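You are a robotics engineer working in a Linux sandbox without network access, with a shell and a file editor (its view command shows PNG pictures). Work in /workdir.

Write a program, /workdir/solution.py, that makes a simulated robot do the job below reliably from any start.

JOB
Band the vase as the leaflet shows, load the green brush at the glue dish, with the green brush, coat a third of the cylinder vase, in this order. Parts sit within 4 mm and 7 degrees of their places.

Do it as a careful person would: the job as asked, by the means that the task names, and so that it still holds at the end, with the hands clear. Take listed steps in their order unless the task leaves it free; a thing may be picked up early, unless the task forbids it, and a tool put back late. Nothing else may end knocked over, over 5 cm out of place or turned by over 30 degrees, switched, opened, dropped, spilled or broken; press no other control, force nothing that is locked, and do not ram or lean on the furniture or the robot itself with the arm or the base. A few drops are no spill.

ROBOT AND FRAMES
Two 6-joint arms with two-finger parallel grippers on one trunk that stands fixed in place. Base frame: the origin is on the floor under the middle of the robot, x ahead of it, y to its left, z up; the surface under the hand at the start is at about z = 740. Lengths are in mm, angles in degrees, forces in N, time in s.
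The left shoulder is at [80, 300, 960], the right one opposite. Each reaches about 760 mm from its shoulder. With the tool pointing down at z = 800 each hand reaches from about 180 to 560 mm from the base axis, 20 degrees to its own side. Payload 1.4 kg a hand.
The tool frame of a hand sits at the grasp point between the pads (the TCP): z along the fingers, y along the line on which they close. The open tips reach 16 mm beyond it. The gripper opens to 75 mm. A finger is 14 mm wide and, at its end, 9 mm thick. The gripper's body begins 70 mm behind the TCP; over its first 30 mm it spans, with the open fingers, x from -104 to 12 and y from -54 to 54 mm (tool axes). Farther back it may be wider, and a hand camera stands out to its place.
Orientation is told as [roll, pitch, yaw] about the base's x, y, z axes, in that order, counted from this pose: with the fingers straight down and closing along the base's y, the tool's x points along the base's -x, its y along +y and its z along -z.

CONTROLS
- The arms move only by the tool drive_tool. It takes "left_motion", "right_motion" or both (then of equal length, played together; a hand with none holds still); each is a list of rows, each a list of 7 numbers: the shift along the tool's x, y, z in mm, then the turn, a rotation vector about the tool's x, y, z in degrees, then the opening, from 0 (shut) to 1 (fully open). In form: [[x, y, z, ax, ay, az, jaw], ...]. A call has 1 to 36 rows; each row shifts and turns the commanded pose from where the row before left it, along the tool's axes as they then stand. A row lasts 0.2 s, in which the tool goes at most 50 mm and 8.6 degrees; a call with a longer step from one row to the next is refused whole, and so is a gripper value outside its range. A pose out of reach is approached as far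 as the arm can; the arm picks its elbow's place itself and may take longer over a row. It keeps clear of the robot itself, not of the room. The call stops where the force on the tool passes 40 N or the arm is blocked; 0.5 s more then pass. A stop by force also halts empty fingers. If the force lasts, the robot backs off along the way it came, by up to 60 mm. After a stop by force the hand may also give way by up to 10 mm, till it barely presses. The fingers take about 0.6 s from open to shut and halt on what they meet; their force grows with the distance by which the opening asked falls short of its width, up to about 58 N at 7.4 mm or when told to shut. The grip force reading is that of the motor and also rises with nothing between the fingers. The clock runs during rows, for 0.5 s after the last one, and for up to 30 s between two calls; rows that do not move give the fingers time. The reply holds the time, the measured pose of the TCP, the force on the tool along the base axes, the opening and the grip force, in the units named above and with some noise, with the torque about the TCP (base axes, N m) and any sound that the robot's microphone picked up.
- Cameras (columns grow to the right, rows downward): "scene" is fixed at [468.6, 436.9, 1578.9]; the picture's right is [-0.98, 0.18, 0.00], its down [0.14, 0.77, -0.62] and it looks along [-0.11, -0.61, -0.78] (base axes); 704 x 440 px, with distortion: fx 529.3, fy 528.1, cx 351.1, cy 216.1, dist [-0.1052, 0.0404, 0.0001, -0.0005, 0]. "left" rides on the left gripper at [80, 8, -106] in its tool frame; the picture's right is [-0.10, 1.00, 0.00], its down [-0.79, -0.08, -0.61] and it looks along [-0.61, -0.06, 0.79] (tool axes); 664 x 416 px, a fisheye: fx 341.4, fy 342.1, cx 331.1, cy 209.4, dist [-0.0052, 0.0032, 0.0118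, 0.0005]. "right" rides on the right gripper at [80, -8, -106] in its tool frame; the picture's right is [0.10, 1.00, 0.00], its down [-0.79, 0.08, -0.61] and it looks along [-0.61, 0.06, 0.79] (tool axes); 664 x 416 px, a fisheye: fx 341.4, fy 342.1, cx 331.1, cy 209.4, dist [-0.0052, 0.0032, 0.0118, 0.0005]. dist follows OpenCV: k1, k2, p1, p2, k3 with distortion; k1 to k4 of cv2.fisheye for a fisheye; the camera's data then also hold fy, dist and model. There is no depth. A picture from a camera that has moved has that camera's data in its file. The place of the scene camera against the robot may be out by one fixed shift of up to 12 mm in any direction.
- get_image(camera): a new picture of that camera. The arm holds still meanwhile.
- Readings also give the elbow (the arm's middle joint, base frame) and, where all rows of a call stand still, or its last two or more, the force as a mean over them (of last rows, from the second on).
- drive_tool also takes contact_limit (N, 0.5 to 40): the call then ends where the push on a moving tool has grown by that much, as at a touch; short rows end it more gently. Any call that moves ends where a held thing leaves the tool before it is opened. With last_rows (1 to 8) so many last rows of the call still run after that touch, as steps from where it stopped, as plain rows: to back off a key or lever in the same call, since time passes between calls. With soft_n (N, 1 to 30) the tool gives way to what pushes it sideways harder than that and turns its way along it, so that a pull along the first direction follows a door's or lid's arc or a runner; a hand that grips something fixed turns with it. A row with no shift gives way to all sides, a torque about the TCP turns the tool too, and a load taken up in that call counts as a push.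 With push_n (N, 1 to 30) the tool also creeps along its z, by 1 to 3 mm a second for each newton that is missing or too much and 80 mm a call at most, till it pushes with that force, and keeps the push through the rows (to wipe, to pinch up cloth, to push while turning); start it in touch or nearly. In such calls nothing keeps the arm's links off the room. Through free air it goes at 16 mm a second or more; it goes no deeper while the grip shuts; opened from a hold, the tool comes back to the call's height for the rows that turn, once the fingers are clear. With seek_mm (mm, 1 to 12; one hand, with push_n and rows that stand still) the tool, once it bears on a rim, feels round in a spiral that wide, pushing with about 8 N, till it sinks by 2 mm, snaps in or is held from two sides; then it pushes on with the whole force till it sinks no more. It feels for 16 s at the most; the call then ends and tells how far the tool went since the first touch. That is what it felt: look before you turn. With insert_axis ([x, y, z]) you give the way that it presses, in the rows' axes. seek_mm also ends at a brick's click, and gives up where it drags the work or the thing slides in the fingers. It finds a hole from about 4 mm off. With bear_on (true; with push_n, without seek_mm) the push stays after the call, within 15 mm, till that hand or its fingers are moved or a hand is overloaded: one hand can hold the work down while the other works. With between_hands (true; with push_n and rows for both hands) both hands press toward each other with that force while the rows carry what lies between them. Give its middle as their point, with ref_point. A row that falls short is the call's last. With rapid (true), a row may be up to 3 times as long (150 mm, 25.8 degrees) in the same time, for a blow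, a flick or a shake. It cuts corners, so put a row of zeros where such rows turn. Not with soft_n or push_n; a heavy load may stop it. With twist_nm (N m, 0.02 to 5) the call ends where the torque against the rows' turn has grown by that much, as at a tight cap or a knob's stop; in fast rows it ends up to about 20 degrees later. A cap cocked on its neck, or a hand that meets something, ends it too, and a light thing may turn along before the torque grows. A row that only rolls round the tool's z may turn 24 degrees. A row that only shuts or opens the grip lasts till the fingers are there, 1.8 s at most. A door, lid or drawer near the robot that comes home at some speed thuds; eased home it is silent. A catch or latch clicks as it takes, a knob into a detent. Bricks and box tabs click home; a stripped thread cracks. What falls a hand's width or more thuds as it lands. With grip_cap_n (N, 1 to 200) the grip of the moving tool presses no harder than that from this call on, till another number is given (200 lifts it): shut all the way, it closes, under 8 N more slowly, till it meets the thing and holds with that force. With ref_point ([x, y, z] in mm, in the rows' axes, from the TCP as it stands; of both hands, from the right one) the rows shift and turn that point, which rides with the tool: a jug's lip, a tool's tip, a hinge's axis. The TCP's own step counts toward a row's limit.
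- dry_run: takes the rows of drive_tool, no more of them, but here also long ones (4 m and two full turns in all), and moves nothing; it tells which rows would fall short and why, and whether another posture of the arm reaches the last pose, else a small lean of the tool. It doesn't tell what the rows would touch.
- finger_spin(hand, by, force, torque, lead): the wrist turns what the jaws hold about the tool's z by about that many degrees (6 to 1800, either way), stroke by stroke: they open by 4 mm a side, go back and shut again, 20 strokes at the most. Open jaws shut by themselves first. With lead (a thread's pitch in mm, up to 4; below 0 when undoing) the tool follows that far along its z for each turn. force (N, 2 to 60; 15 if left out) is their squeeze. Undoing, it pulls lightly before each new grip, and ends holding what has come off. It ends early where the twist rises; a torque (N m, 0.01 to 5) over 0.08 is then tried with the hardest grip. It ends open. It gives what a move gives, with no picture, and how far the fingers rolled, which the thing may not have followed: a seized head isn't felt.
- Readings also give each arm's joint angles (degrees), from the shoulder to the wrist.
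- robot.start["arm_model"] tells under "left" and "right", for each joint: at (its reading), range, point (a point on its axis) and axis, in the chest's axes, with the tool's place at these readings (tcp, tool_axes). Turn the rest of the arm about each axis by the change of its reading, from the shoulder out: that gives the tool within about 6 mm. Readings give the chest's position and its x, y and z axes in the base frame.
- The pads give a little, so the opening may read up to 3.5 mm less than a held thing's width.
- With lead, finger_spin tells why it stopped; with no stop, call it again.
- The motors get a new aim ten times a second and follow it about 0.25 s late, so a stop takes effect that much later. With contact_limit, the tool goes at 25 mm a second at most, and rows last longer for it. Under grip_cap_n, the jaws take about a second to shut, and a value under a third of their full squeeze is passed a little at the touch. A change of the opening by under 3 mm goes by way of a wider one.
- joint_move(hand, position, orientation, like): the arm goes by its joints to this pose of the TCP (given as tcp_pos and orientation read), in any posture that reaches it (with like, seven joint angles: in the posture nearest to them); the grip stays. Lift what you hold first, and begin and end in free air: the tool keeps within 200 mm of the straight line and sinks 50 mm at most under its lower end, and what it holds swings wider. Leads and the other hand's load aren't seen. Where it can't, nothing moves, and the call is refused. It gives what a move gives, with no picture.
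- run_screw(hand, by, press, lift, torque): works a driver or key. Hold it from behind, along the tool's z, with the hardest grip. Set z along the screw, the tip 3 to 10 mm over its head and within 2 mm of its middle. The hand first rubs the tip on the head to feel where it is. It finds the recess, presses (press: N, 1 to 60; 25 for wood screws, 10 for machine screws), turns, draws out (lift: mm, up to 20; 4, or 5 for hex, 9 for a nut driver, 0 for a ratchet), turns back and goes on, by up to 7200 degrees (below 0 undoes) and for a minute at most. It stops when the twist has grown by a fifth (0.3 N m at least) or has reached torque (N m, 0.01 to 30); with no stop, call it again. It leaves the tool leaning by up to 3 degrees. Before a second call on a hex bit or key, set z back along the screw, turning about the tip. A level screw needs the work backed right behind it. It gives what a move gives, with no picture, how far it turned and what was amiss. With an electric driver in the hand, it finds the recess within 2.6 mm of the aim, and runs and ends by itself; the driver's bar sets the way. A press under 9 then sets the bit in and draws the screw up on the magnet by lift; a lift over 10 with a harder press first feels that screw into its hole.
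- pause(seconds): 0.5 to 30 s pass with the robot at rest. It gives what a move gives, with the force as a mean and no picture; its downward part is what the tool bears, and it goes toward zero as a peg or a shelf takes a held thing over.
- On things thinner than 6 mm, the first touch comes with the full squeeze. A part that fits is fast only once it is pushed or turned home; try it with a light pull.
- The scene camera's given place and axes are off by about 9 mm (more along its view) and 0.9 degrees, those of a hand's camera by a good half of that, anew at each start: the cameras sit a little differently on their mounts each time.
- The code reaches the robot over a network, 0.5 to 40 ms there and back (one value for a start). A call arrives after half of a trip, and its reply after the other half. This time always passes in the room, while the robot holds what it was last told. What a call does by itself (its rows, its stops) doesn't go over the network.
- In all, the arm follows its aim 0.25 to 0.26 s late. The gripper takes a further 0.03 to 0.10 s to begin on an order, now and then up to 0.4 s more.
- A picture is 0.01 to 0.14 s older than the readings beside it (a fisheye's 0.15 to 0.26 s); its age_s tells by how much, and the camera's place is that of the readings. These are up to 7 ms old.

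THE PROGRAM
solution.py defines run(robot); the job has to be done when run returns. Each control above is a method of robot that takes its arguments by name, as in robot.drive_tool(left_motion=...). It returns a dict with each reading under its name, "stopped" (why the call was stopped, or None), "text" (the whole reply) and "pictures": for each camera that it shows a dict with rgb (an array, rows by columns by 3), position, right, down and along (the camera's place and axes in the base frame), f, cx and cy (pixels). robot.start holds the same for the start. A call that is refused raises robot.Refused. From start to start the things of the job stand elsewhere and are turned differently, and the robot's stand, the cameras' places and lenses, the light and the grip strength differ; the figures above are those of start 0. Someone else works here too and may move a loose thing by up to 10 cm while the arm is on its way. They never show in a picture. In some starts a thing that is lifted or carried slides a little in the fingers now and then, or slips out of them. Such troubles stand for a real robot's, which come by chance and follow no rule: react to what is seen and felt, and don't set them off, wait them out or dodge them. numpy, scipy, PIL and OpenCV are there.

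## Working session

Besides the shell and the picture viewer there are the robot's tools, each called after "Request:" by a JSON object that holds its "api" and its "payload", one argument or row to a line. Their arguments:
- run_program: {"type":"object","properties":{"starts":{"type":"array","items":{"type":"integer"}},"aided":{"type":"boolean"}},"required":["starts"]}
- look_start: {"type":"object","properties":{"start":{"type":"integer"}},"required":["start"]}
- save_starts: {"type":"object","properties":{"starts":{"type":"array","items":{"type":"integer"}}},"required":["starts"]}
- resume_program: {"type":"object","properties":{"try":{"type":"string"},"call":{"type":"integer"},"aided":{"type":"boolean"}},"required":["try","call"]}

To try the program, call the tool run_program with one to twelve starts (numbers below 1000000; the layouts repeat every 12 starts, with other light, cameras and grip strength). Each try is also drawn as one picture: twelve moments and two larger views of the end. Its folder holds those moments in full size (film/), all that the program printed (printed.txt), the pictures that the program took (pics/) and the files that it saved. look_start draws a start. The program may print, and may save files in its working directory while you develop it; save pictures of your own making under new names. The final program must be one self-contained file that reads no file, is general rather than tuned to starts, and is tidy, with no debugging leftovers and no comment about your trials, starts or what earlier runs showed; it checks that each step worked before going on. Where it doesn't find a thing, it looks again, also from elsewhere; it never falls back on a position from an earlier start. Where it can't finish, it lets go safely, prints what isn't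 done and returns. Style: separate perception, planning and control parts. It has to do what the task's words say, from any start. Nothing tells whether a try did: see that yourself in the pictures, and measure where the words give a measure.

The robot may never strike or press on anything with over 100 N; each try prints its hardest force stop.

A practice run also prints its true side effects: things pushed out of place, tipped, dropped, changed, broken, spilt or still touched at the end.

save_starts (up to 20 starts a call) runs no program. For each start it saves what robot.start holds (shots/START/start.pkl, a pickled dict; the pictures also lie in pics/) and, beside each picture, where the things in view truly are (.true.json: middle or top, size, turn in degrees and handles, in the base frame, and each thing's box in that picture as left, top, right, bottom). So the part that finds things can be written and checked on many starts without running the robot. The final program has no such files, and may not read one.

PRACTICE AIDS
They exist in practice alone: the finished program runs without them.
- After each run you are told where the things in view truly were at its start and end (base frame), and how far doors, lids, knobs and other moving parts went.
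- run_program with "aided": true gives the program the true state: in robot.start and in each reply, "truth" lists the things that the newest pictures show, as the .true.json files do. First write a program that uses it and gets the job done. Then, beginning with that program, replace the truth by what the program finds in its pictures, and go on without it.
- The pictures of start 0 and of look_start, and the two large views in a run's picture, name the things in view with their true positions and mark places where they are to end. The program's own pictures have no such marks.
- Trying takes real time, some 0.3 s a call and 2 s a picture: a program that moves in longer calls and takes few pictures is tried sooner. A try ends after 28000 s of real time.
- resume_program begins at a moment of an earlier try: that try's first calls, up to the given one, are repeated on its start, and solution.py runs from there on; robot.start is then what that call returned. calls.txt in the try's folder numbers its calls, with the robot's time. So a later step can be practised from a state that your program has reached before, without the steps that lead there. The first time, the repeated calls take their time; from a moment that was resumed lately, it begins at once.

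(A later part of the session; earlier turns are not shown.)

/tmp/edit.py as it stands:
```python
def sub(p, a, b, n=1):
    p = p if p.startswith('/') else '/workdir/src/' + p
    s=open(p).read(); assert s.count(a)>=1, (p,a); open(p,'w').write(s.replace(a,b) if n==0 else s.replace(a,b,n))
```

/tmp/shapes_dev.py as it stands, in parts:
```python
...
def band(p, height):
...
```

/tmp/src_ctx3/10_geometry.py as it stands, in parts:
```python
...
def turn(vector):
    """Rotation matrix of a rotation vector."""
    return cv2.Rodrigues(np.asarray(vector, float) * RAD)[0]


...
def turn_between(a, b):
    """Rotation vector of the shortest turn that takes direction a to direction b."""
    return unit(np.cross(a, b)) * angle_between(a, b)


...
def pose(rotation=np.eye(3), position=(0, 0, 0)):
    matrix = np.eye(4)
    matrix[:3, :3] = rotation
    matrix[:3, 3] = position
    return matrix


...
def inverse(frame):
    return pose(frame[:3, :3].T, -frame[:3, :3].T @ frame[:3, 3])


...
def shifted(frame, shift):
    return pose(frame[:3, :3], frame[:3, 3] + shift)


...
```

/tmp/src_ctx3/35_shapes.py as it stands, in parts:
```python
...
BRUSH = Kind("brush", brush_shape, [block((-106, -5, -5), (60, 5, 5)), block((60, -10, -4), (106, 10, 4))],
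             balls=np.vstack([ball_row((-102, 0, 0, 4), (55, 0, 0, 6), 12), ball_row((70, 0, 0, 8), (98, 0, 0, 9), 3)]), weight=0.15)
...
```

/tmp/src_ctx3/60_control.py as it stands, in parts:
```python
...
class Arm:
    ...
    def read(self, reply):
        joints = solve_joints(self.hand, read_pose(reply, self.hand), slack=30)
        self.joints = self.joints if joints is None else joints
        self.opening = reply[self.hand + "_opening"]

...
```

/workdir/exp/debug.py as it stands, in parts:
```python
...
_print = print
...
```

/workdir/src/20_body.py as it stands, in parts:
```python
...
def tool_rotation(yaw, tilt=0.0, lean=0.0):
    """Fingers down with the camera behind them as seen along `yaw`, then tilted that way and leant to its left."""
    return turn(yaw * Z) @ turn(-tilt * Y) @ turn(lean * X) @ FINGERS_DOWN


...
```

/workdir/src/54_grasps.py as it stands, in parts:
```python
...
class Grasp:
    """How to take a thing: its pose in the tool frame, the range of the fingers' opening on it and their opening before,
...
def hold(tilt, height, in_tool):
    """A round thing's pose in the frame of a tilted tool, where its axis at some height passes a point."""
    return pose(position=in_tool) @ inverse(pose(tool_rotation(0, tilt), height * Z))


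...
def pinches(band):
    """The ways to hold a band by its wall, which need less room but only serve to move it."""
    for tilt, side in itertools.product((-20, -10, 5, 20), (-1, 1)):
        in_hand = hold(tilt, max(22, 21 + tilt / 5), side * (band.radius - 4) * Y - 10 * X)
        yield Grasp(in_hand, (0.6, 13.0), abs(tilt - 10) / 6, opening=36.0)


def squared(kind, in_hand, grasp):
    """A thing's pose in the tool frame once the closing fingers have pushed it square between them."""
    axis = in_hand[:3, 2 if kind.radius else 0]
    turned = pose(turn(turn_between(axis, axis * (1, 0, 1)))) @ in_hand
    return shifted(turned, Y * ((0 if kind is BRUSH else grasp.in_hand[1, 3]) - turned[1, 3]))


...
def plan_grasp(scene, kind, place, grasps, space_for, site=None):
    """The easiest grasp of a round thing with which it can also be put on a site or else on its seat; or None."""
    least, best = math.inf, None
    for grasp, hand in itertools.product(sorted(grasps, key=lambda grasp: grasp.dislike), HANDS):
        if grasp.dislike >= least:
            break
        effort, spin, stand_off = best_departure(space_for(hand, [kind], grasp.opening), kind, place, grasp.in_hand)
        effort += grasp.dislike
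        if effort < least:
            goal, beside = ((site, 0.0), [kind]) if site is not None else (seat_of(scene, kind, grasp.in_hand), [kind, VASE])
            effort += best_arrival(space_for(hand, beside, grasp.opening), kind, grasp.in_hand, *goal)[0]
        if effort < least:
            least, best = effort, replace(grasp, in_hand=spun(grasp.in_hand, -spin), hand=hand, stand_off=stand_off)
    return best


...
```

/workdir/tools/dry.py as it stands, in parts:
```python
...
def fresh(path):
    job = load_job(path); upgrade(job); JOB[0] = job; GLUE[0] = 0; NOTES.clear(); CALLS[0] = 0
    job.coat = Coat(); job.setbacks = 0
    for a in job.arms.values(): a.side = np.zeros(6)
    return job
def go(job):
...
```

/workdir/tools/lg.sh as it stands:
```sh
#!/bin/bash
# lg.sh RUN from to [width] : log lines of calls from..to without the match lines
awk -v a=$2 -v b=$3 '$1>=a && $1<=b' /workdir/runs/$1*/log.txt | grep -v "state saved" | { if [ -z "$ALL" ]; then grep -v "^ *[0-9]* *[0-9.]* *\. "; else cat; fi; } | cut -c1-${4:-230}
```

```bash
cd /workdir && cat > /tmp/e3.py <<'E'
exec(open('/workdir/tools/edit.py').read())
f='54_grasps.py'
sub(f, '''    """The ways to hold a band by its wall, which need less room but only serve to move it."""
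    for tilt, side in itertools.product((-20, -10, 5, 20), (-1, 1)):
        in_hand = hold(tilt, max(22, 21 + tilt / 5), side * (band.radius - 4) * Y - 10 * X)
        yield Grasp(in_hand, (0.6, 13.0), abs(tilt - 10) / 6, opening=36.0)
''', '''    """The ways to hold a band by its wall, upright or leaning outward, which need less room but only serve to move it."""
    for tilt, lean, side in itertools.product((-20, -10, 5, 20), (0, 15), (-1, 1)):
        at_wall = pose(tool_rotation(0, tilt, -side * lean), (0, side * (band.radius - 4), max(22, 21 + tilt / 5) + lean / 7))
        yield Grasp(pose(position=-10 * X) @ inverse(at_wall), (0.6, 13.0), abs(tilt - 10) / 6 + lean / 2, opening=36.0)
''')
sub(f, '''    axis = in_hand[:3, 2 if kind.radius else 0]
    turned = pose(turn(turn_between(axis, axis * (1, 0, 1)))) @ in_hand
    return shifted(turned, Y * ((0 if kind is BRUSH else grasp.in_hand[1, 3]) - turned[1, 3]))
''', '''    def turned(frame):
        axis = frame[:3, 2 if kind.radius else 0]
        return pose(turn(turn_between(axis, axis * (1, 0, 1)))) @ frame
    aside = 0 if kind is BRUSH else turned(grasp.in_hand)[1, 3]
    return shifted(turned(in_hand), (aside - turned(in_hand)[1, 3]) * Y)
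''')
sub(f, '''grasp.opening), kind, grasp.in_hand, *goal)[0]''', '''grasp.opening), kind, squared(kind, grasp.in_hand, grasp), *goal)[0]''')
E
python /tmp/e3.py; tools/mk.sh "MOST_SETBACKS=12"; cat > /tmp/t72.py <<'E'
import sys; sys.argv=sys.argv[:1]
exec(open('/workdir/tools/dry.py').read())
job=fresh('/workdir/runs/036_start72/state_57.pkl'); _print(go(job))
E
(OMP_NUM_THREADS=1 python /tmp/t72.py > /tmp/o1.txt 2>&1; OMP_NUM_THREADS=1 python tools/dry.py 4 5 >> /tmp/o1.txt 2>&1) & (OMP_NUM_THREADS=1 python tools/dry.py 8 3 7 > /tmp/o2.txt 2>&1); wait; cat /tmp/o1.txt /tmp/o2.txt
```

```text
OK  sb0 calls154 cpu83 | take wide r t25 o36 d12 | set | take wide r t25 o75 d1 | watch d276 | take lipp r t25 o75 d1 | watch d276 | hand [-254.  -25.   86.] 6s | take brus r t18 o34 d5 | hand [-254.  -25.   86.] 5s | show [-220.   70.  110.] 4s | sweep 18 | hand [-231.   20.  141.] 10s | lay 0 dz0 sl0
4  OK  sb0 calls164 cpu89 | take vase r t25 o75 d0 | watch d276 | take wide r t25 o36 d12 | set | take wide r t5 o75 d6 | watch d276 | take lipp r t15 o75 d11 | watch d276 | hand [-230.   18.   70.] 5s | take brus r t49 o34 d18 | hand [-230.   18.   70.] 8s | show [-220.   70.  110.] 4s | sweep 18 | hand [-230.   18.   70.] 11s | lay 0 dz0 sl4
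5  OK  sb0 calls180 cpu101 | take pede r t35 o75 d1 | set | take vase r t25 o75 d0 | watch d230 | take wide r t25 o36 d12 | set | take wide r t15 o75 d14 | watch d276 | take lipp r t35 o75 d1 | watch d276 | hand [ 40. -38.  91.] 5s | take brus r t7 o34 d27 | hand [ 40. -38.  91.] 5s | show [-220.   70.  110.] 3s | sweep 20 | hand [-250.   55.  192.] 9s | lay 0 dz0 sl-1
8  OK  sb0 calls173 cpu68 | take pede l t35 o75 d1 | set | take vase r t25 o75 d0 | watch d230 | take wide r t25 o75 d1 | watch d276 | take lipp r t25 o75 d1 | watch d276 | hand [-240.  -34.  111.] 7s | take brus r t23 o34 d18 | hand [-240.  -34.  111.] 6s | show [-220.   70.  110.] 4s | sweep 20 | hand [-240.  -34.  111.] 10s | lay 0 dz0 sl-5
3  OK  sb0 calls160 cpu58 | take vase r t35 o75 d2 | watch d276 | take wide l t35 o75 d4 | watch d276 | take lipp r t35 o75 d1 | watch d276 | hand [-62.   4. 147.] 7s | take brus r t9 o34 d14 | hand [-62.   4. 147.] 8s | show [-10.  70. 110.] 4s | sweep 19 | hand [-51.  -2. 159.] 7s | lay 0 dz0 sl0
7  OK  sb0 calls165 cpu56 | take vase r t35 o75 d2 | watch d230 | take wide r t25 o75 d1 | watch d276 | take lipp r t15 o75 d4 | watch d230 | hand [-185.   56.   69.] 3s | take brus r t18 o34 d12 | hand [-185.   56.   69.] 3s | show [-150.   70.  110.] 2s | sweep 21 | hand [-135.   51.   95.] 11s | lay 0 dz0 sl0
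```

```bash
cd /workdir && for k in 73 74 75 76 77 78 79 80 81 82 83; do echo "== $k"; grep "Setback" runs/036_start$k/log.txt | cut -c1-170; done
```

```text
== 73
 144  312.0 PRINT Setback in 'see how the brush sits in the fingers': the bristles are not to be seen.
 148  320.2 PRINT Setback in 'see how the brush sits in the fingers': the right arm stopped: stopped in row 20 (right hand): the arm was blocked; the commanded pose is no
 263  586.9 PRINT Setback in 'load the brush': the bristles are not to be seen.
 277  620.0 PRINT Setback in 'load the brush': the bristles are not to be seen.
== 74
  25   71.3 PRINT Setback in 'stand the pedestal within reach': the right arm stopped: stopped in row 10 (right hand): the held thing left the tool; the commanded pose is
 297  648.1 PRINT Setback in 'coat a third of the vase': the brush does not sit in the fingers as it should.
 309  681.1 PRINT Setback in 'load the brush': the left arm stopped: stopped in row 12 (left hand): the held thing left the tool; the commanded pose is now the measured o
 433  965.1 PRINT Setback in 'load the brush': the bristles are not to be seen.
 507 1139.4 PRINT Setback in 'see how much glue has gone on': the bristles are not to be seen.
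== 75
 135  287.6 PRINT Setback in 'see how the brush sits in the fingers': the bristles are not to be seen.
== 76
 142  313.2 PRINT Setback in 'take the brush': something holds the right hand back.
 163  358.1 PRINT Setback in 'take the brush': the brush had to be laid down to be taken in another way.
 315  722.9 PRINT Setback in 'coat a third of the vase': the left arm stopped: stopped in row 36 (left hand): the held thing left the tool; the commanded pose is now the 
 425  995.9 PRINT Setback in 'load the brush': the bristles are not to be seen.
 472 1115.0 PRINT Setback in 'coat a third of the vase': the left hand cannot reach that far.
 491 1166.9 PRINT Setback in 'see how much glue has gone on': the brush does not sit in the fingers as it should.
 497 1182.7 PRINT Setback in 'see how much glue has gone on': the bristles are not to be seen.
 504 1204.2 PRINT Setback in 'see how much glue has gone on': the bristles are not to be seen.
 509 1222.7 PRINT Setback in 'free the hands': the brush does not sit in the fingers as it should.
 513 1235.1 PRINT Setback in 'free the hands': the brush does not sit in the fingers as it should.
== 77
  71  181.8 PRINT Setback in 'seat the wide band': something holds the right hand back.
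  83  232.1 PRINT Setback in 'seat the wide band': something holds the right hand back.
  95  281.6 PRINT Setback in 'seat the wide band': something holds the right hand back.
 102  324.1 PRINT Setback in 'seat the wide band': the wide band is not where it was.
 120  388.4 PRINT Setback in 'seat the wide band': something holds the right hand back.
 132  439.1 PRINT Setback in 'seat the wide band': something holds the right hand back.
 144  483.0 PRINT Setback in 'seat the wide band': something holds the right hand back.
 156  534.1 PRINT Setback in 'seat the wide band': something holds the right hand back.
== 78
 136  291.0 PRINT Setback in 'take the brush': the brush had to be laid down to be taken in another way.
 181  406.6 PRINT Setback in 'load the brush': the bristles are not to be seen.
 194  438.4 PRINT Setback in 'load the brush': the bristles are not to be seen.
 208  469.7 PRINT Setback in 'load the brush': the bristles are not to be seen.
 325  749.4 PRINT Setback in 'coat a third of the vase': the left hand cannot reach that far.
 405  940.2 PRINT Setback in 'load the brush': the left hand cannot reach that far.
 513 1194.0 PRINT Setback in 'coat a third of the vase': the left arm stopped: stopped in row 10 (left hand): the held thing left the tool; the commanded pose is now the 
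 538 1253.0 PRINT Setback in 'take the brush': the right hand cannot reach that far.
== 79
  44  111.2 PRINT Setback in 'seat the wide band': the wide band is not where it was.
 164  353.5 PRINT Setback in 'load the brush': the bristles are not to be seen.
 324  727.4 PRINT Setback in 'load the brush': the bristles are not to be seen.
 434  992.7 PRINT Setback in 'put the brush back': something holds the right hand back.
== 80
  96  193.3 PRINT Setback in 'seat the vase': the vase does not go into its seat.
 202  394.6 PRINT Setback in 'take the brush': something holds the right hand back.
 292  642.9 PRINT Setback in 'coat a third of the vase': the brush has slipped out of the fingers.
 461 1018.5 PRINT Setback in 'load the brush': the bristles are not to be seen.
 476 1049.6 PRINT Setback in 'load the brush': the brush has not taken up glue.
 490 1074.3 PRINT Setback in 'load the brush': the brush has not taken up glue.
 524 1160.2 PRINT Setback in 'take the brush': something holds the right hand back.
 547 1215.5 PRINT Setback in 'take the brush': the brush is not where it was.
== 81
== 82
  43  101.5 PRINT Setback in 'seat the vase': the vase has shifted in the fingers.
  51  113.1 PRINT Setback in 'seat the vase': the vase and its seat are not both to be seen.
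  60  127.7 PRINT Setback in 'seat the vase': the vase and its seat are not both to be seen.
 132  256.0 PRINT Setback in 'seat the wide band': the right arm stopped: it cannot go there.
 309  648.2 PRINT Setback in 'load the brush': the bristles are not to be seen.
== 83
 143  340.0 PRINT Setback in 'see how the brush sits in the fingers': the bristles are not to be seen.
 150  359.1 PRINT Setback in 'see how the brush sits in the fingers': the bristles are not to be seen.
 157  377.8 PRINT Setback in 'see how the brush sits in the fingers': the bristles are not to be seen.
 185  451.6 PRINT Setback in 'take the brush': the brush is not where it was.
 225  561.4 PRINT Setback in 'see how the brush sits in the fingers': the bristles are not to be seen.
 232  577.7 PRINT Setback in 'see how the brush sits in the fingers': the bristles are not to be seen.
 239  595.8 PRINT Setback in 'see how the brush sits in the fingers': the bristles are not to be seen.
 292  722.4 PRINT Setback in 'see how the brush sits in the fingers': the bristles are not to be seen.
```

```bash
cd /workdir && tools/lg.sh 036_start80 20 135 190 | grep -v "look \|nudge" | head -120
```

```text
  20   62.8    slide left <504.1,154.7,806.8 t40.2 y174> 40 True = None err [-1.85  0.92 -0.68  0.39  0.34  0.05] q [-17.  31. 116.  -5.  89.  -9.]
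  21   64.1    slide left <504.1,154.7,806.8 t40.2 y174> 20 False = None err [ 0.62  0.28  1.07  0.07 -0.35 -0.07] q [-17.  31. 116.  -5.  90.  -9.]
  22   65.7    grip Arm 0 = None 61.60
  23   67.6   slide left <504.8,155.3,842.8 t40.5 y174> = None err [ 1.43 -1.1  -1.93 -0.14 -0.24 -0.07] q [-17.  26. 113.   1.  90.  -9.]
  24   67.6   in_hand (V8) pedestal <506.2,154.2,840.9 t40.8 y174> <33.6,0.0,51.9 t35.3 y168> (2.50 1.00 2.50 1.50 4.00 1.50) = <32.6,0.6,51.9 t35.1 y168>
  24   67.6   slip_between = [0.79 0.54]
  24   67.6  > set_down left (<479.1,-124.1,748.0 t0.0 y0>)
  25   73.6   go left <476.6,-122.1,831.3 t35.1 y140> = None err [-0.13 -1.78 -4.16 -0.22  0.14 -0.1 ] q [-46.  57.  59.  30.  88.  -5.]
  26   73.6   in_hand (V9) pedestal <476.5,-123.9,827.1 t35.2 y140> <32.6,0.6,51.9 t35.1 y168> (2.50 1.00 2.50 1.50 4.00 1.50) = <36.3,-0.6,49.5 t39.9 y167>
  27   76.5   slide left <476.1,-121.7,806.3 t39.9 y139> 25 = None err [ 2.77 -3.38  8.52 -0.79 -0.22 -0.14] q [-46.  54.  70.  17.  87.  -5.]
  27   76.5   > release left
  28   77.6    grip Arm 75.00 = None 74.90
  28   77.6   > withdraw left 80
  30   80.3   confirm (V10) pedestal None = True <481.9,-126.1,747.5 t0.8 y-30>
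  30   80.3 > put_away
  30   80.3 > seat vase
  31   85.7  go left <275.0,320.0,985.0 t0.0 y180> = None err [-0.83  0.16 -0.53  0.53 -0.04  0.12] q [  5.  -3. 107.  78.  90.   4.]
  31   85.7  plan_grasp = Grasp(right tilt25 [36.23  0.   81.98] off100 open75)
  31   85.7  > take vase Grasp(right tilt25 [36.23  0.   81.98] off100 open75)
  31   85.7   > close_on vase Grasp(right tilt25 [36.23  0.   81.98] off100 open75)
  32   87.1    grip Arm 75.00 = None 75.10
  33   90.7    go right <479.1,-20.7,929.7 t25.1 y-140> = None err [-1.74 -0.14 -4.26 -0.38  0.89  0.09] q [33. 43. 61. 56. 87. -4.]
  34   90.7    confirm (V11) vase None = True <513.9,6.6,750.1 t0.2 y-0>
  35   92.8    slide right <495.0,-9.1,889.7 t24.8 y-140> 60 = None err [ 0.87 -0.82 -3.1  -0.24  0.19 -0.39] q [33. 49. 58. 52. 87. -3.]
  36   92.8    confirm (V12) vase None = True <513.6,6.5,750.6 t0.1 y-0>
  37   95.6    slide right <512.2,5.3,840.2 t25.1 y-140> 40 True = None err [-0.59 -2.34 -1.52 -0.26  0.2  -0.15] q [34. 57. 55. 48. 87. -3.]
  38   96.9    slide right <512.2,5.3,840.2 t25.1 y-140> 20 False = None err [ 1.11 -0.95  0.81  0.04 -0.21 -0.04] q [34. 57. 54. 48. 87. -3.]
  39   98.6    grip Arm 0 = None 49.10
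  40  100.5   slide right <513.0,5.3,875.9 t25.2 y-140> = None err [ 1.    1.05 -1.01  0.35 -0.45 -0.  ] q [34. 56. 48. 54. 87. -3.]
  41  100.5   in_hand (V13) vase <514.0,6.3,874.9 t25.8 y-140> <37.3,0.0,82.2 t25.2 y-137> (2.50 1.00 2.50 1.50 4.00 1.50) = <36.7,0.5,81.3 t26.3 y-137>
  41  100.5   slip_between = [2.18 1.14]
  42  104.6  go right <480.4,-129.4,944.6 t26.1 y-160> = None err [ 1.38  0.98  1.15  0.02 -0.42  0.15] q [22. 28. 80. 49. 91.  5.]
  43  104.6  in_hand (V14) vase <481.8,-128.4,945.8 t26.5 y-160> <36.7,0.5,81.3 t26.3 y-137> (2.50 1.00 2.50 1.50 4.00 1.50) = <36.4,0.6,81.0 t26.1 y-137>
  43  104.6  slip_between = [0.37 0.16]
  43  104.6  > watch left [ 482.33 -126.86  811.47] (<480.0,-128.7,886.3 t26.0 y-160> <447.2,-140.9,958.2 t26.0 y-160>)
  45  110.0  watch = V15
  45  110.0  confirm (V15) pedestal None = True <484.0,-125.7,748.4 t0.7 y-30>
  45  110.0  > insert right
  45  110.0   > line_up right [0. 0. 0.]
  47  110.0    measure {left:V16 right:V17} <481.5,-128.6,945.7 t26.5 y-160> 4.00 = ([ -4.64   0.9  -39.31] [-1.82  0.34 -0.17])
  48  113.1    slide right <479.5,-123.9,916.4 t25.6 y-160> 25 = None err [-1.   -0.27  2.    0.25 -0.24  0.06] q [24. 29. 84. 45. 93.  6.]
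  50  113.1    measure {left:V18 right:V19} <478.5,-124.2,918.4 t25.9 y-160> 2.00 = ([-6.69  4.62 -9.38] [-0.66  0.3  -0.  ])
  51  115.1    slide right <475.0,-117.3,919.0 t25.4 y-159> 25 = None err [ 0.67  0.17  0.22  0.47 -0.38  0.08] q [25. 29. 84. 45. 93.  6.]
  53  115.1    measure {left:V20 right:V21} <475.6,-117.2,919.3 t25.9 y-159> 2.00 = ([-3.46 -1.38 -9.86] [-0.39 -0.13 -0.  ])
  53  115.1   line_up = ([ 478.67 -117.69  830.34] 9.86)
  55  120.8   lower right [ 478.67 -117.69  830.34] 21.86 = 13.22
  56  123.0   lower right [ 478.67 -117.69  817.12] -10.00 = -10.30
  56  123.0   > line_up right [0. 0. 0.]
  58  123.0    measure {left:V22 right:V23} <476.1,-117.3,916.3 t25.4 y-159> 4.00 = ([-3.27 -1.08 -7.78] [-0.27 -0.94  0.  ])
  58  123.0   line_up = ([ 478.39 -118.36  827.33] 7.78)
  60  128.4   lower right [ 478.39 -118.36  827.33] 19.78 = 10.27
  61  130.6   lower right [ 478.39 -118.36  817.06] -10.00 = -9.77
  61  130.6   > line_up right [1.39 0.57 0.  ]
  63  130.6    measure {left:V24 right:V25} <475.9,-117.1,915.7 t25.1 y-160> 4.00 = ([-3.55 -1.35 -8.52] [-0.2  -1.03  0.  ])
  63  130.6   line_up = ([ 477.92 -118.35  826.76] 8.52)
  65  136.4   lower right [ 477.92 -118.35  826.76] 20.52 = 9.64
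  66  138.5   lower right [ 477.92 -118.35  817.12] -10.00 = -10.27
  66  138.5   > line_up right [-1.39 -0.57 -0.  ]
  68  138.5    measure {left:V26 right:V27} <476.5,-117.4,916.3 t25.4 y-160> 4.00 = ([-3.42 -1.2  -7.61] [-0.48 -0.98  0.  ])
  73  149.0    measure {left:V28 right:V29} <473.9,-118.3,915.5 t24.7 y-160> 2.00 = ([ 0.29 -0.39 -7.24] [ 0.05 -1.31  0.  ])
  73  149.0   line_up = ([ 475.26 -119.95  826.6 ] 7.24)
  75  154.5   lower right [ 475.26 -119.95  826.6 ] 19.24 = 9.45
  76  156.9   lower right [ 475.26 -119.95  817.15] -10.00 = -10.13
  76  156.9   > line_up right [-0.57  1.39  0.  ]
  78  156.9    measure {left:V30 right:V31} <474.3,-117.8,916.2 t24.8 y-159> 4.00 = ([ 0.01 -0.93 -7.78] [-0.11 -1.59  0.01])
  83  167.4    measure {left:V32 right:V33} <476.2,-117.1,916.5 t25.2 y-160> 2.00 = ([-2.43 -1.94 -8.32] [-0.82 -1.34  0.  ])
  83  167.4   line_up = ([ 478.21 -118.32  827.52] 8.32)
  85  173.0   lower right [ 478.21 -118.32  827.52] 20.32 = 10.56
  86  175.1   lower right [ 478.21 -118.32  816.96] -10.00 = -10.05
  86  175.1   > line_up right [ 0.57 -1.39  0.  ]
  88  175.1    measure {left:V34 right:V35} <476.3,-116.4,915.9 t25.3 y-159> 4.00 = ([-2.96 -2.01 -7.53] [-0.24 -1.02  0.  ])
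  93  185.7    measure {left:V36 right:V37} <476.1,-118.0,915.5 t25.2 y-159> 2.00 = ([-3.46  0.86 -7.08] [ 0.62 -0.48  0.  ])
  93  185.7   line_up = ([ 478.34 -120.08  826.63] 7.08)
  95  191.2   lower right [ 478.34 -120.08  826.63] 19.08 = 9.53
  96  193.3   lower right [ 478.34 -120.08  817.1 ] -10.00 = -11.73
  96  193.3 PRINT Setback in 'seat the vase': the vase does not go into its seat.
  96  193.3 > recover
  98  195.2  > back_out left
  98  195.2  > back_out right
  99  198.3 > put_away
  99  198.3 > seat vase
 100  203.0  go left <275.0,320.0,985.0 t0.0 y180> = None err [ 2.63  4.19 -2.46  0.59 -0.32 -0.21] q [  6.  -3. 107.  77.  90.   6.]
 101  205.3  go right <479.2,-127.4,945.3 t26.6 y-140> = None err [ 1.32 -1.18 -3.13 -0.49  0.02 -0.8 ] q [ 21.  28.  80.  50.  83. -14.]
 102  205.3  in_hand (V38) vase <480.6,-128.5,942.2 t26.3 y-140> <36.4,0.6,81.2 t26.1 y-137> (2.50 1.00 2.50 1.50 4.00 1.50) = <36.7,0.4,80.3 t26.6 y-137>
 102  205.3  slip_between = [0.76 0.57]
 102  205.3  > watch left [ 483.19 -125.63  812.42] (<479.8,-127.6,886.6 t27.1 y-140> <451.2,-150.3,957.8 t27.1 y-140>)
 104  210.3  watch = V39
 104  210.3  confirm (V39) pedestal None = True <483.0,-127.4,746.9 t0.5 y-30>
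 104  210.3  > insert right
 104  210.3   > line_up right [0. 0. 0.]
 106  210.3    measure {left:V40 right:V41} <480.7,-128.7,942.4 t26.3 y-140> 4.00 = ([ -3.4    2.61 -38.95] [1.12 1.48 0.03])
 107  213.4    slide right <481.7,-126.8,913.4 t25.8 y-141> 25 = None err [ 0.42 -0.41  0.01 -0.19  0.07 -0.02] q [ 21.  31.  83.  46.  82. -14.]
 109  213.4    measure {left:V42 right:V43} <482.1,-127.2,913.5 t25.7 y-141> 2.00 = ([-1.24 -0.03 -9.67] [ 0.17 -0.06 -0.06])
 112  217.2    measure {left:V44 right:V45} <482.9,-126.7,912.4 t26.0 y-141> 2.00 = ([-2.7  -0.27 -8.64] [ 0.01  0.43 -0.07])
 112  217.2   line_up = ([ 484.12 -124.82  824.44] 8.64)
 113  220.7   lower right [ 484.12 -124.82  824.44] 20.64 = 20.31
 113  220.7  insert = 11.66
 114  222.0  slide right <483.4,-126.5,887.8 t24.0 y-141> 30 = None err [ 0.47  0.49  4.15  0.15 -0.18  0.01] q [ 21.  33.  83.  44.  82. -14.]
 114  222.0  > release right
 115  223.1   grip Arm 75.00 = None 75.00
 115  223.1  > withdraw right 85
 119  228.3  check_seat (V46 V47) vase = True <483.2,-127.8,796.9 t0.5 y-30>
 119  228.3 > put_away
 119  228.3 > seat wide band
 120  233.1  go left <275.0,320.0,985.0 t0.0 y180> = None err [ 1.22  1.11  0.88  0.59 -0.14 -0.02] q [  5.  -3. 107.  78.  90.   5.]
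 121  236.1  go right <275.0,-320.0,985.0 t0.0 y180> = None err [-3.22  4.06 -2.33  0.3   0.31  0.12] q [ -3.  -1. 107.  79.  90.  -1.]
 121  236.1  plan_grasp = Grasp(right tilt25 [ 4.03  0.   17.22] off60 open75) cpu7.0
 121  236.1  > take wide band Grasp(right tilt25 [ 4.03  0.   17.22] off60 open75)
 121  236.1   > close_on wide band Grasp(right tilt25 [ 4.03  0.   17.22] off60 open75)
 122  244.0    grip Arm 75.00 = None 75.00
 123  247.2    go right <302.1,-180.8,819.9 t25.2 y-130> = None err [ 6.68  1.99 -0.89 -0.05 -0.3  -0.12] q [ 23.   5. 142.  14.  78. -22.]
 124  247.2    confirm (V48) wide band None = True <322.0,-157.2,747.2 t1.0 y-0>
 125  249.2    slide right <310.6,-169.8,794.6 t24.4 y-130> 60 = None err [ 4.82  0.47 -0.26 -0.11 -0.24 -0.05] q [ 25.  12. 141.   8.  81. -20.]
 126  249.2    confirm (V49) wide band None = True <322.6,-157.1,747.4 t0.9 y0>
 128  252.3    slide right <320.0,-159.7,764.8 t24.9 y-130> 40 True = None err [ 1.23 -0.58  3.76 -0.19  0.33 -0.13] q [ 26.  19. 140.   1.  81. -19.]
 129  253.9    slide right <320.0,-159.7,764.8 t24.9 y-130> 20 False = None err [ 1.12 -0.59  3.68 -0.12  0.26 -0.12] q [ 26.  19. 140.   1.  81. -19.]
 130  255.5    grip Arm 0 = None 56.20
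 131  257.4   slide right <322.0,-159.3,803.6 t25.0 y-130> = None err [ 3.22  1.04  0.55  0.15 -0.32 -0.16] q [ 26.  12. 138.  10.  81. -19.]
 132  257.4   in_hand (V50) wide band <325.3,-158.3,804.2 t25.3 y-130> <7.1,0.0,20.0 t25.0 y-127> (2.50 1.00 2.50 1.50 4.00 1.50) = <5.8,-0.3,21.5 t21.6 y-128>
 132  257.4   slip_between = [1.07 3.59]
```

```bash
cd /workdir && tools/lg.sh 036_start83 157 222 210 | grep -v "look " | head -70; echo; tools/lg.sh 036_start78 513 545 210 | grep -v "look " | cut -c1-210| head -50
```

```text
 157  377.8    (board not matched)
 157  377.8 PRINT Setback in 'see how the brush sits in the fingers': the bristles are not to be seen.
 157  377.8 > recover
 159  379.9  > back_out left
 159  379.9  > back_out right
 159  379.9 > put_away
 159  379.9  > put_brush_back
 159  379.9   cross_grasps = (Grasp(right tilt5 [-9.63  0.    8.66] off60 open34) Grasp(right tilt18 [-8.12  0.   11.38] off60 open34) Grasp(right tilt8 [-10.4    0.     6.17] off60 open34)) cpu2.0
 159  379.9   > hand_over left (Grasp(right tilt5 [-9.63  0.    8.66] off60 open34) Grasp(right tilt18 [-8.12  0.   11.38] off60 open34) Grasp(right tilt8 [-10.4    0.     6.17] off60 open34))
 159  379.9    plan_handover = (<427.4,-16.4,932.5 t50.0 y-78> Grasp(right tilt18 [-8.12  0.   11.38] off60 open34)) cpu8.5
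 160  395.6    go right <275.0,-320.0,985.0 t0.0 y180> = None err [-0.87  0.48  1.06  0.1   0.01  0.29] q [ -5.  -3. 107.  75.  89.  -2.]
 161  400.3    go left <420.9,28.3,975.4 t44.6 y169> = None err [ 0.01  0.6  -1.79  0.42  0.09  0.1 ] q [-21.  36.  70.  59. 131. -16.]
 162  400.3    in_hand (V61) brush <420.9,28.9,973.7 t44.2 y169> <-9.0,0.3,61.7 t87.2 y169> (1.50 1.00 0.00 1.50 3.00 2.00) = <-9.2,-0.4,61.6 t87.7 y173>
 162  400.3    > close_on brush Grasp(right tilt18 [-8.12  0.   11.38] off60 open34) arr(6, 6)
 163  401.4     grip Arm 34.00 = None 33.40
 164  406.0     go right <411.8,-82.7,952.3 t66.6 y-62> = None err [-0.63 -1.16  0.16 -0.05  0.29 -0.41] q [ 17.   3. 130.  -5.  38. -49.]
 165  406.0       (board not matched)
 165  406.0     confirm (V62) brush arr(6, 6) = True <427.0,-19.3,929.2 t49.6 y-73>
 166  408.0     slide right <419.3,-62.4,940.5 t66.0 y-57> 60 = None err [-2.37  0.28 -0.88  0.05  0.09  0.17] q [ 20.   7. 129.  -9.  39. -51.]
 167  408.0       (board not matched)
 167  408.0     confirm (V63) brush arr(6, 6) = True <426.9,-21.6,928.9 t49.2 y-74>
 168  410.2     slide right <426.7,-35.4,926.8 t65.5 y-58> 40 True = None err [-1.06 -0.07 -1.44 -0.02  0.33  0.2 ] q [ 24.  12. 126. -13.  42. -47.]
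 169  411.3     grip Arm 0 = None 9.80
 170  412.5    grip Arm 40.00 = None 39.90
 170  412.5    > withdraw left 85.00
 172  418.7    go left <275.0,320.0,985.0 t0.0 y180> = None err [ 2.11 -0.66  0.75 -0.23 -0.62 -0.26] q [  4.  -1. 105.  77.  89.   3.]
 173  418.7    in_hand (V64) brush <426.2,-35.2,926.0 t65.5 y-58> <-9.0,0.0,11.2 t17.8 y-0> (2.50 1.00 2.50 1.50 4.00 1.50) = <-11.2,-0.9,11.4 t14.7 y1>
 173  418.7   hand_over = True
 173  418.7   > lay_brush (<346.7,-32.5,754.6 t0.7 y-45> <398.4,47.5,771.0 t0.0 y-135> <398.4,47.5,771.0 t0.0 y45> <371.4,-91.6,753.4 t0.0 y150> <371.4,-91.6,753.4 t0.0 y-30> <396.0,-116.5,753.4 t0.0 y0> <346.5
 173  418.7    plan_laying = <346.7,-32.5,754.8 t0.2 y-45>
 174  422.3    go right <355.9,-42.9,798.0 t15.0 y-45> = None err [ 0.55  0.82 -0.68  0.12 -0.22  0.11] q [ 42.  36.  99.  45.  73. -91.]
 175  422.3    in_hand (V65) brush <356.4,-42.2,797.3 t14.9 y-44> <-11.2,-0.9,11.4 t14.7 y1> (2.50 1.00 2.50 1.50 4.00 1.50) = <-11.5,-0.1,13.7 t15.3 y0>
 176  424.9    slide right <357.0,-43.0,763.9 t15.5 y-45> 30 = None err [ 0.14  1.52  3.33  0.18 -0.23  0.19] q [ 41.  40. 100.  39.  72. -91.]
 176  424.9    > release right
 177  426.1     grip Arm 34.00 = None 33.30
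 177  426.1    > withdraw right 70
 179  428.6    confirm (V66) brush None = True <347.9,-29.4,753.2 t1.2 y-45>
 179  428.6 > take_brush
 179  428.6  > pick_up_brush
 180  434.1   go right <275.0,-320.0,985.0 t0.0 y180> = None err [ 1.46 -1.96  1.27 -0.08  0.13  0.21] q [ -5.  -2. 106.  76.  89.  -2.]
 182  437.3   confirm (V67) brush None = True <348.9,-30.9,754.9 t0.7 y-45>
 182  437.3   cross_grasps = (Grasp(right tilt5 [-9.66  0.    8.36] off60 open34) Grasp(right tilt18 [-8.21  0.   11.09] off60 open34) Grasp(right tilt8 [-10.36   0.     5.87] off60 open34) Grasp(right tilt5 [-
 182  437.3   plan_handover = (<456.1,-68.4,812.2 t44.0 y-52> Grasp(left tilt90 [-13.77   0.    61.06] off70 open40)) cpu5.4
 182  437.3   > take brush Grasp(right tilt5 [-9.66  0.    8.36] off60 open34)
 182  437.3    > close_on brush Grasp(right tilt5 [-9.66  0.    8.36] off60 open34)
 183  447.4     grip Arm 34.00 = None 33.50
 184  451.6     go right <360.0,-41.8,822.2 t5.0 y-45> = None err [-0.84 -0.65  0.6   0.06  0.11 -0.04] q [ 46.  33.  97.  48.  83. -87.]
 185  451.6     confirm (V68) brush None = False None
 185  451.6 PRINT Setback in 'take the brush': the brush is not where it was.
 185  451.6 > recover
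 187  453.8  > back_out left
 187  453.8  > back_out right
 187  453.8 > locate
 188  459.3  go right <275.0,-320.0,985.0 t0.0 y180> = None err [ 0.4  -1.22  0.45 -0.44  0.12  0.31] q [ -5.  -2. 106.  75.  89.  -2.]
 191  465.9  go left <275.0,320.0,985.0 t0.0 y180> = None err [-2.59  1.23  1.61  0.46  0.28 -0.05] q [  4.  -1. 106.  78.  88.   3.]
 194  472.1  go right <275.0,-320.0,985.0 t0.0 y180> = None err [-0.59 -2.61  0.46 -0.35  0.09  0.3 ] q [ -5.  -2. 107.  75.  89.  -2.]
 195  472.1   search = (M(<411.4,-56.8,755.3 t2.2 y-44> s0.76 n248) M(<411.4,-56.8,755.3 t2.1 y-44> s0.76 n247) M(<411.2,-56.7,755.4 t1.7 y-44> s0.76 n247) M(<393.9,-39.0,755.2 t12.0 y-44> s0.48 n250)) cpu3.9
 195  472.1   confirm (V69 V70 V71) brush = True <411.3,-56.8,755.4 t2.2 y-44>
 195  472.1  find (V69 V70 V71) (brush) = None {leaflet:<598.8,-115.4,740.0 t0.0 y-135> glue dish:<652.6,177.3,739.9 t0.3 y41> pedestal:<500.4,19.8,749.2 t0.3 y-0> vase:<500.7,19.8,799.2 t0.3 y-0> wide band:<50
 195  472.1 > take_brush
 195  472.1  > pick_up_brush
 197  481.8   confirm (V72) brush None = True <411.2,-58.5,755.7 t1.4 y-44>
 197  481.8   cross_grasps = (Grasp(right tilt9 [-10.25   0.     5.08] off60 open34) Grasp(right tilt6 [10.2   0.    5.82] off60 open34) Grasp(right tilt9 [-22.13   0.     3.41] off60 open34) Grasp(right tilt6 
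 197  481.8   plan_handover = (<456.1,-68.4,812.2 t44.0 y-52> Grasp(left tilt90 [-13.77   0.    61.06] off70 open40)) cpu7.0
 197  481.8   > take brush Grasp(right tilt9 [-10.25   0.     5.08] off60 open34)
 197  481.8    > close_on brush Grasp(right tilt9 [-10.25   0.     5.08] off60 open34)
 198  493.4     grip Arm 34.00 = None 33.50
 199  498.1     go right <412.0,-59.3,821.6 t8.0 y-44> = None err [-1.08 -0.21 -0.95  0.14  0.17 -0.07] q [ 44.  39.  91.  48.  96. -89.]
 200  498.1     confirm (V73) brush None = True <411.4,-57.0,754.4 t1.0 y-45>
 201  500.1     slide right <414.6,-60.1,793.6 t8.6 y-45> 60 = None err [-0.95 -0.64 -1.56 -0.11 -0.05  0.14] q [ 44.  43.  92.  43.  97. -88.]

 513 1194.0 PRINT Setback in 'coat a third of the vase': the left arm stopped: stopped in row 10 (left hand): the held thing left the tool; the commanded pose is now the measured one.
 513 1194.0 > recover
 516 1197.2  grip Arm 40.00 = None 40.00
 516 1197.2  > back_out left
 516 1197.2  > back_out right
 516 1197.2 > locate
 519 1204.7  go left <275.0,320.0,985.0 t0.0 y180> = None err [-2.52 -0.33 -1.78  0.85  0.71 -0.29] q [  5.  -4. 109.  75.  89.   5.]
 522 1210.9  go right <275.0,-320.0,985.0 t0.0 y180> = None err [-2.38 -1.27 -1.56 -0.54  0.09  0.12] q [ -5.  -1. 107.  77.  88.  -3.]
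 523 1210.9   search = (M(<509.3,-55.7,754.3 t21.5 y-138> s0.76 n289) M(<509.4,-55.7,754.3 t21.5 y-138> s0.76 n290) M(<509.4,-55.7,754.3 t21.5 y-138> s0.75 n292) M(<509.3,-55.7,754.4 t21.5 y-138> s0.75 n291)) c
 523 1210.9   confirm (V157 V158 V159) brush = True <509.3,-55.7,754.3 t22.1 y-138>
 523 1210.9  find (V157 V158 V159) (brush) = None {leaflet:<636.1,-154.1,740.0 t0.0 y-134> glue dish:<736.2,164.3,738.6 t0.7 y-5> pedestal:<501.1,-153.4,752.1 t0.9 y0> vase:<501.6,-153.9,802.1 t0.9 y0> wide ban
 523 1210.9 > take_brush
 523 1210.9  > pick_up_brush
 526 1223.4   confirm (V160) brush None = True <509.6,-56.7,752.8 t22.8 y-138>
 526 1223.4   cross_grasps = (Grasp(right tilt29 [19.07 -0.    4.46] off60 open34) Grasp(right tilt23 [-21.42   0.    11.52] off60 open34) Grasp(right tilt29 [19.07 -0.    4.46] off60 open25) Grasp(right tilt29
 526 1223.4   plan_handover = (<674.1,18.1,873.0 t54.4 y-70> Grasp(left tilt90 [-13.77   0.    61.06] off70 open40)) cpu4.5
 526 1223.4   > take brush Grasp(right tilt29 [19.07 -0.    4.46] off60 open34)
 526 1223.4    > close_on brush Grasp(right tilt29 [19.07 -0.    4.46] off60 open34)
 527 1231.8     grip Arm 34.00 = None 34.50
 528 1235.0     go right <508.3,-57.9,820.0 t18.0 y-138> = None err [-2.09 -0.68 -3.13  0.15  0.52 -0.55] q [ 27.  56.  60.  49.  82. -12.]
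 529 1235.0     confirm (V161) brush None = True <507.9,-55.9,753.9 t22.6 y-138>
 530 1236.9     slide right <512.5,-51.6,795.4 t18.5 y-138> 60 = None err [-1.93  0.74 -2.57  0.02  0.33  0.35] q [ 28.  59.  59.  46.  82. -12.]
 531 1236.9     confirm (V162) brush None = True <507.2,-56.7,754.8 t23.3 y-138>
 532 1239.1     slide right <519.6,-45.5,765.0 t18.3 y-138> 40 True = None err [ 1.66  2.44  3.83  0.37 -0.51  0.11] q [ 28.  65.  54.  44.  82. -12.]
 533 1240.6     slide right <519.6,-45.5,765.0 t18.3 y-138> 20 False = None err [ 1.24  2.84  3.39  0.34 -0.45  0.26] q [ 28.  65.  54.  45.  82. -12.]
 534 1241.8     grip Arm 0 = None 7.90
 535 1243.7    slide right <521.4,-43.2,803.6 t18.8 y-138> = None err [ 0.77  1.07 -1.83  0.04  0.13  0.01] q [ 28.  63.  50.  51.  82. -12.]
 536 1243.7    in_hand (V163) brush <522.1,-42.1,801.8 t18.8 y-138> <23.0,0.0,6.8 t29.8 y-0> (2.50 1.00 2.50 1.50 4.00 1.50) = <24.9,-0.3,8.4 t25.3 y-0>
 536 1243.7  > hand_over right (Grasp(left tilt90 [-13.77   0.    61.06] off70 open40) Grasp(left tilt90 [-13.77   0.    61.06] off70 open40))
 536 1243.7   plan_handover = None cpu5.2
 536 1243.7  hand_over = False
 536 1243.7  > lay_brush (<450.1,4.6,771.0 t0.0 y-141> <450.1,4.6,771.0 t0.0 y39> <382.8,-153.4,753.4 t0.0 y-60> <382.8,-153.4,753.4 t0.0 y120> <491.4,-65.0,753.4 t0.0 y30> <491.4,-65.0,753.4 t0.0 y-150> <491.4
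 536 1243.7   plan_laying = <450.1,4.6,771.0 t0.0 y-141>
 537 1253.0   go right <467.7,19.3,819.0 t11.0 y-141> = None err [-3.08  2.39 -1.39 -0.13  0.27  0.55] q [37. 73. 25. 73. 87.  0.]
 538 1253.0   in_hand (V164) brush <464.7,21.9,817.7 t10.7 y-140> <24.9,-0.3,8.4 t25.3 y-0> (2.50 1.00 2.50 1.50 4.00 1.50) = <24.7,1.2,8.6 t24.6 y-0>
 538 1253.0 PRINT Setback in 'take the brush': the right hand cannot reach that far.
 538 1253.0 > recover
 540 1255.2  > back_out left
 540 1255.2  > back_out right
 540 1255.2 > put_away
 540 1255.2  > put_brush_back
 540 1255.2   > lay_brush (<450.1,3.5,771.8 t0.7 y-141> <450.1,4.6,771.0 t0.0 y-141> <450.1,4.6,771.0 t0.0 y39> <382.8,-153.4,753.4 t0.0 y-60> <382.8,-153.4,753.4 t0.0 y120> <491.4,-65.0,753.4 t0.0 y30> <491.4,
 540 1255.2    plan_laying = <382.8,-153.4,753.4 t0.0 y-60>
 541 1261.5    go right <372.2,-132.5,800.2 t7.5 y-60> = None err [ 2.04  0.41 -0.04 -0.04  0.17  0.02] q [ 30.  31. 108.  43.  79. -87.]
 542 1261.5    in_hand (V165) brush <374.2,-132.0,800.1 t7.5 y-60> <24.7,1.2,8.6 t24.6 y-0> (2.50 1.00 2.50 1.50 4.00 1.50) = <26.0,-0.4,5.4 t23.8 y-1>
 543 1264.3    slide right <370.0,-131.6,760.6 t6.3 y-61> 30 = None err [ 0.61  0.71  6.06 -0.18 -0.39 -0.31] q [ 32.  35. 111.  35.  81. -85.]
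 543 1264.3    > release right
 544 1265.5     grip Arm 34.00 = None 33.20
 544 1265.5    > withdraw right 70
```

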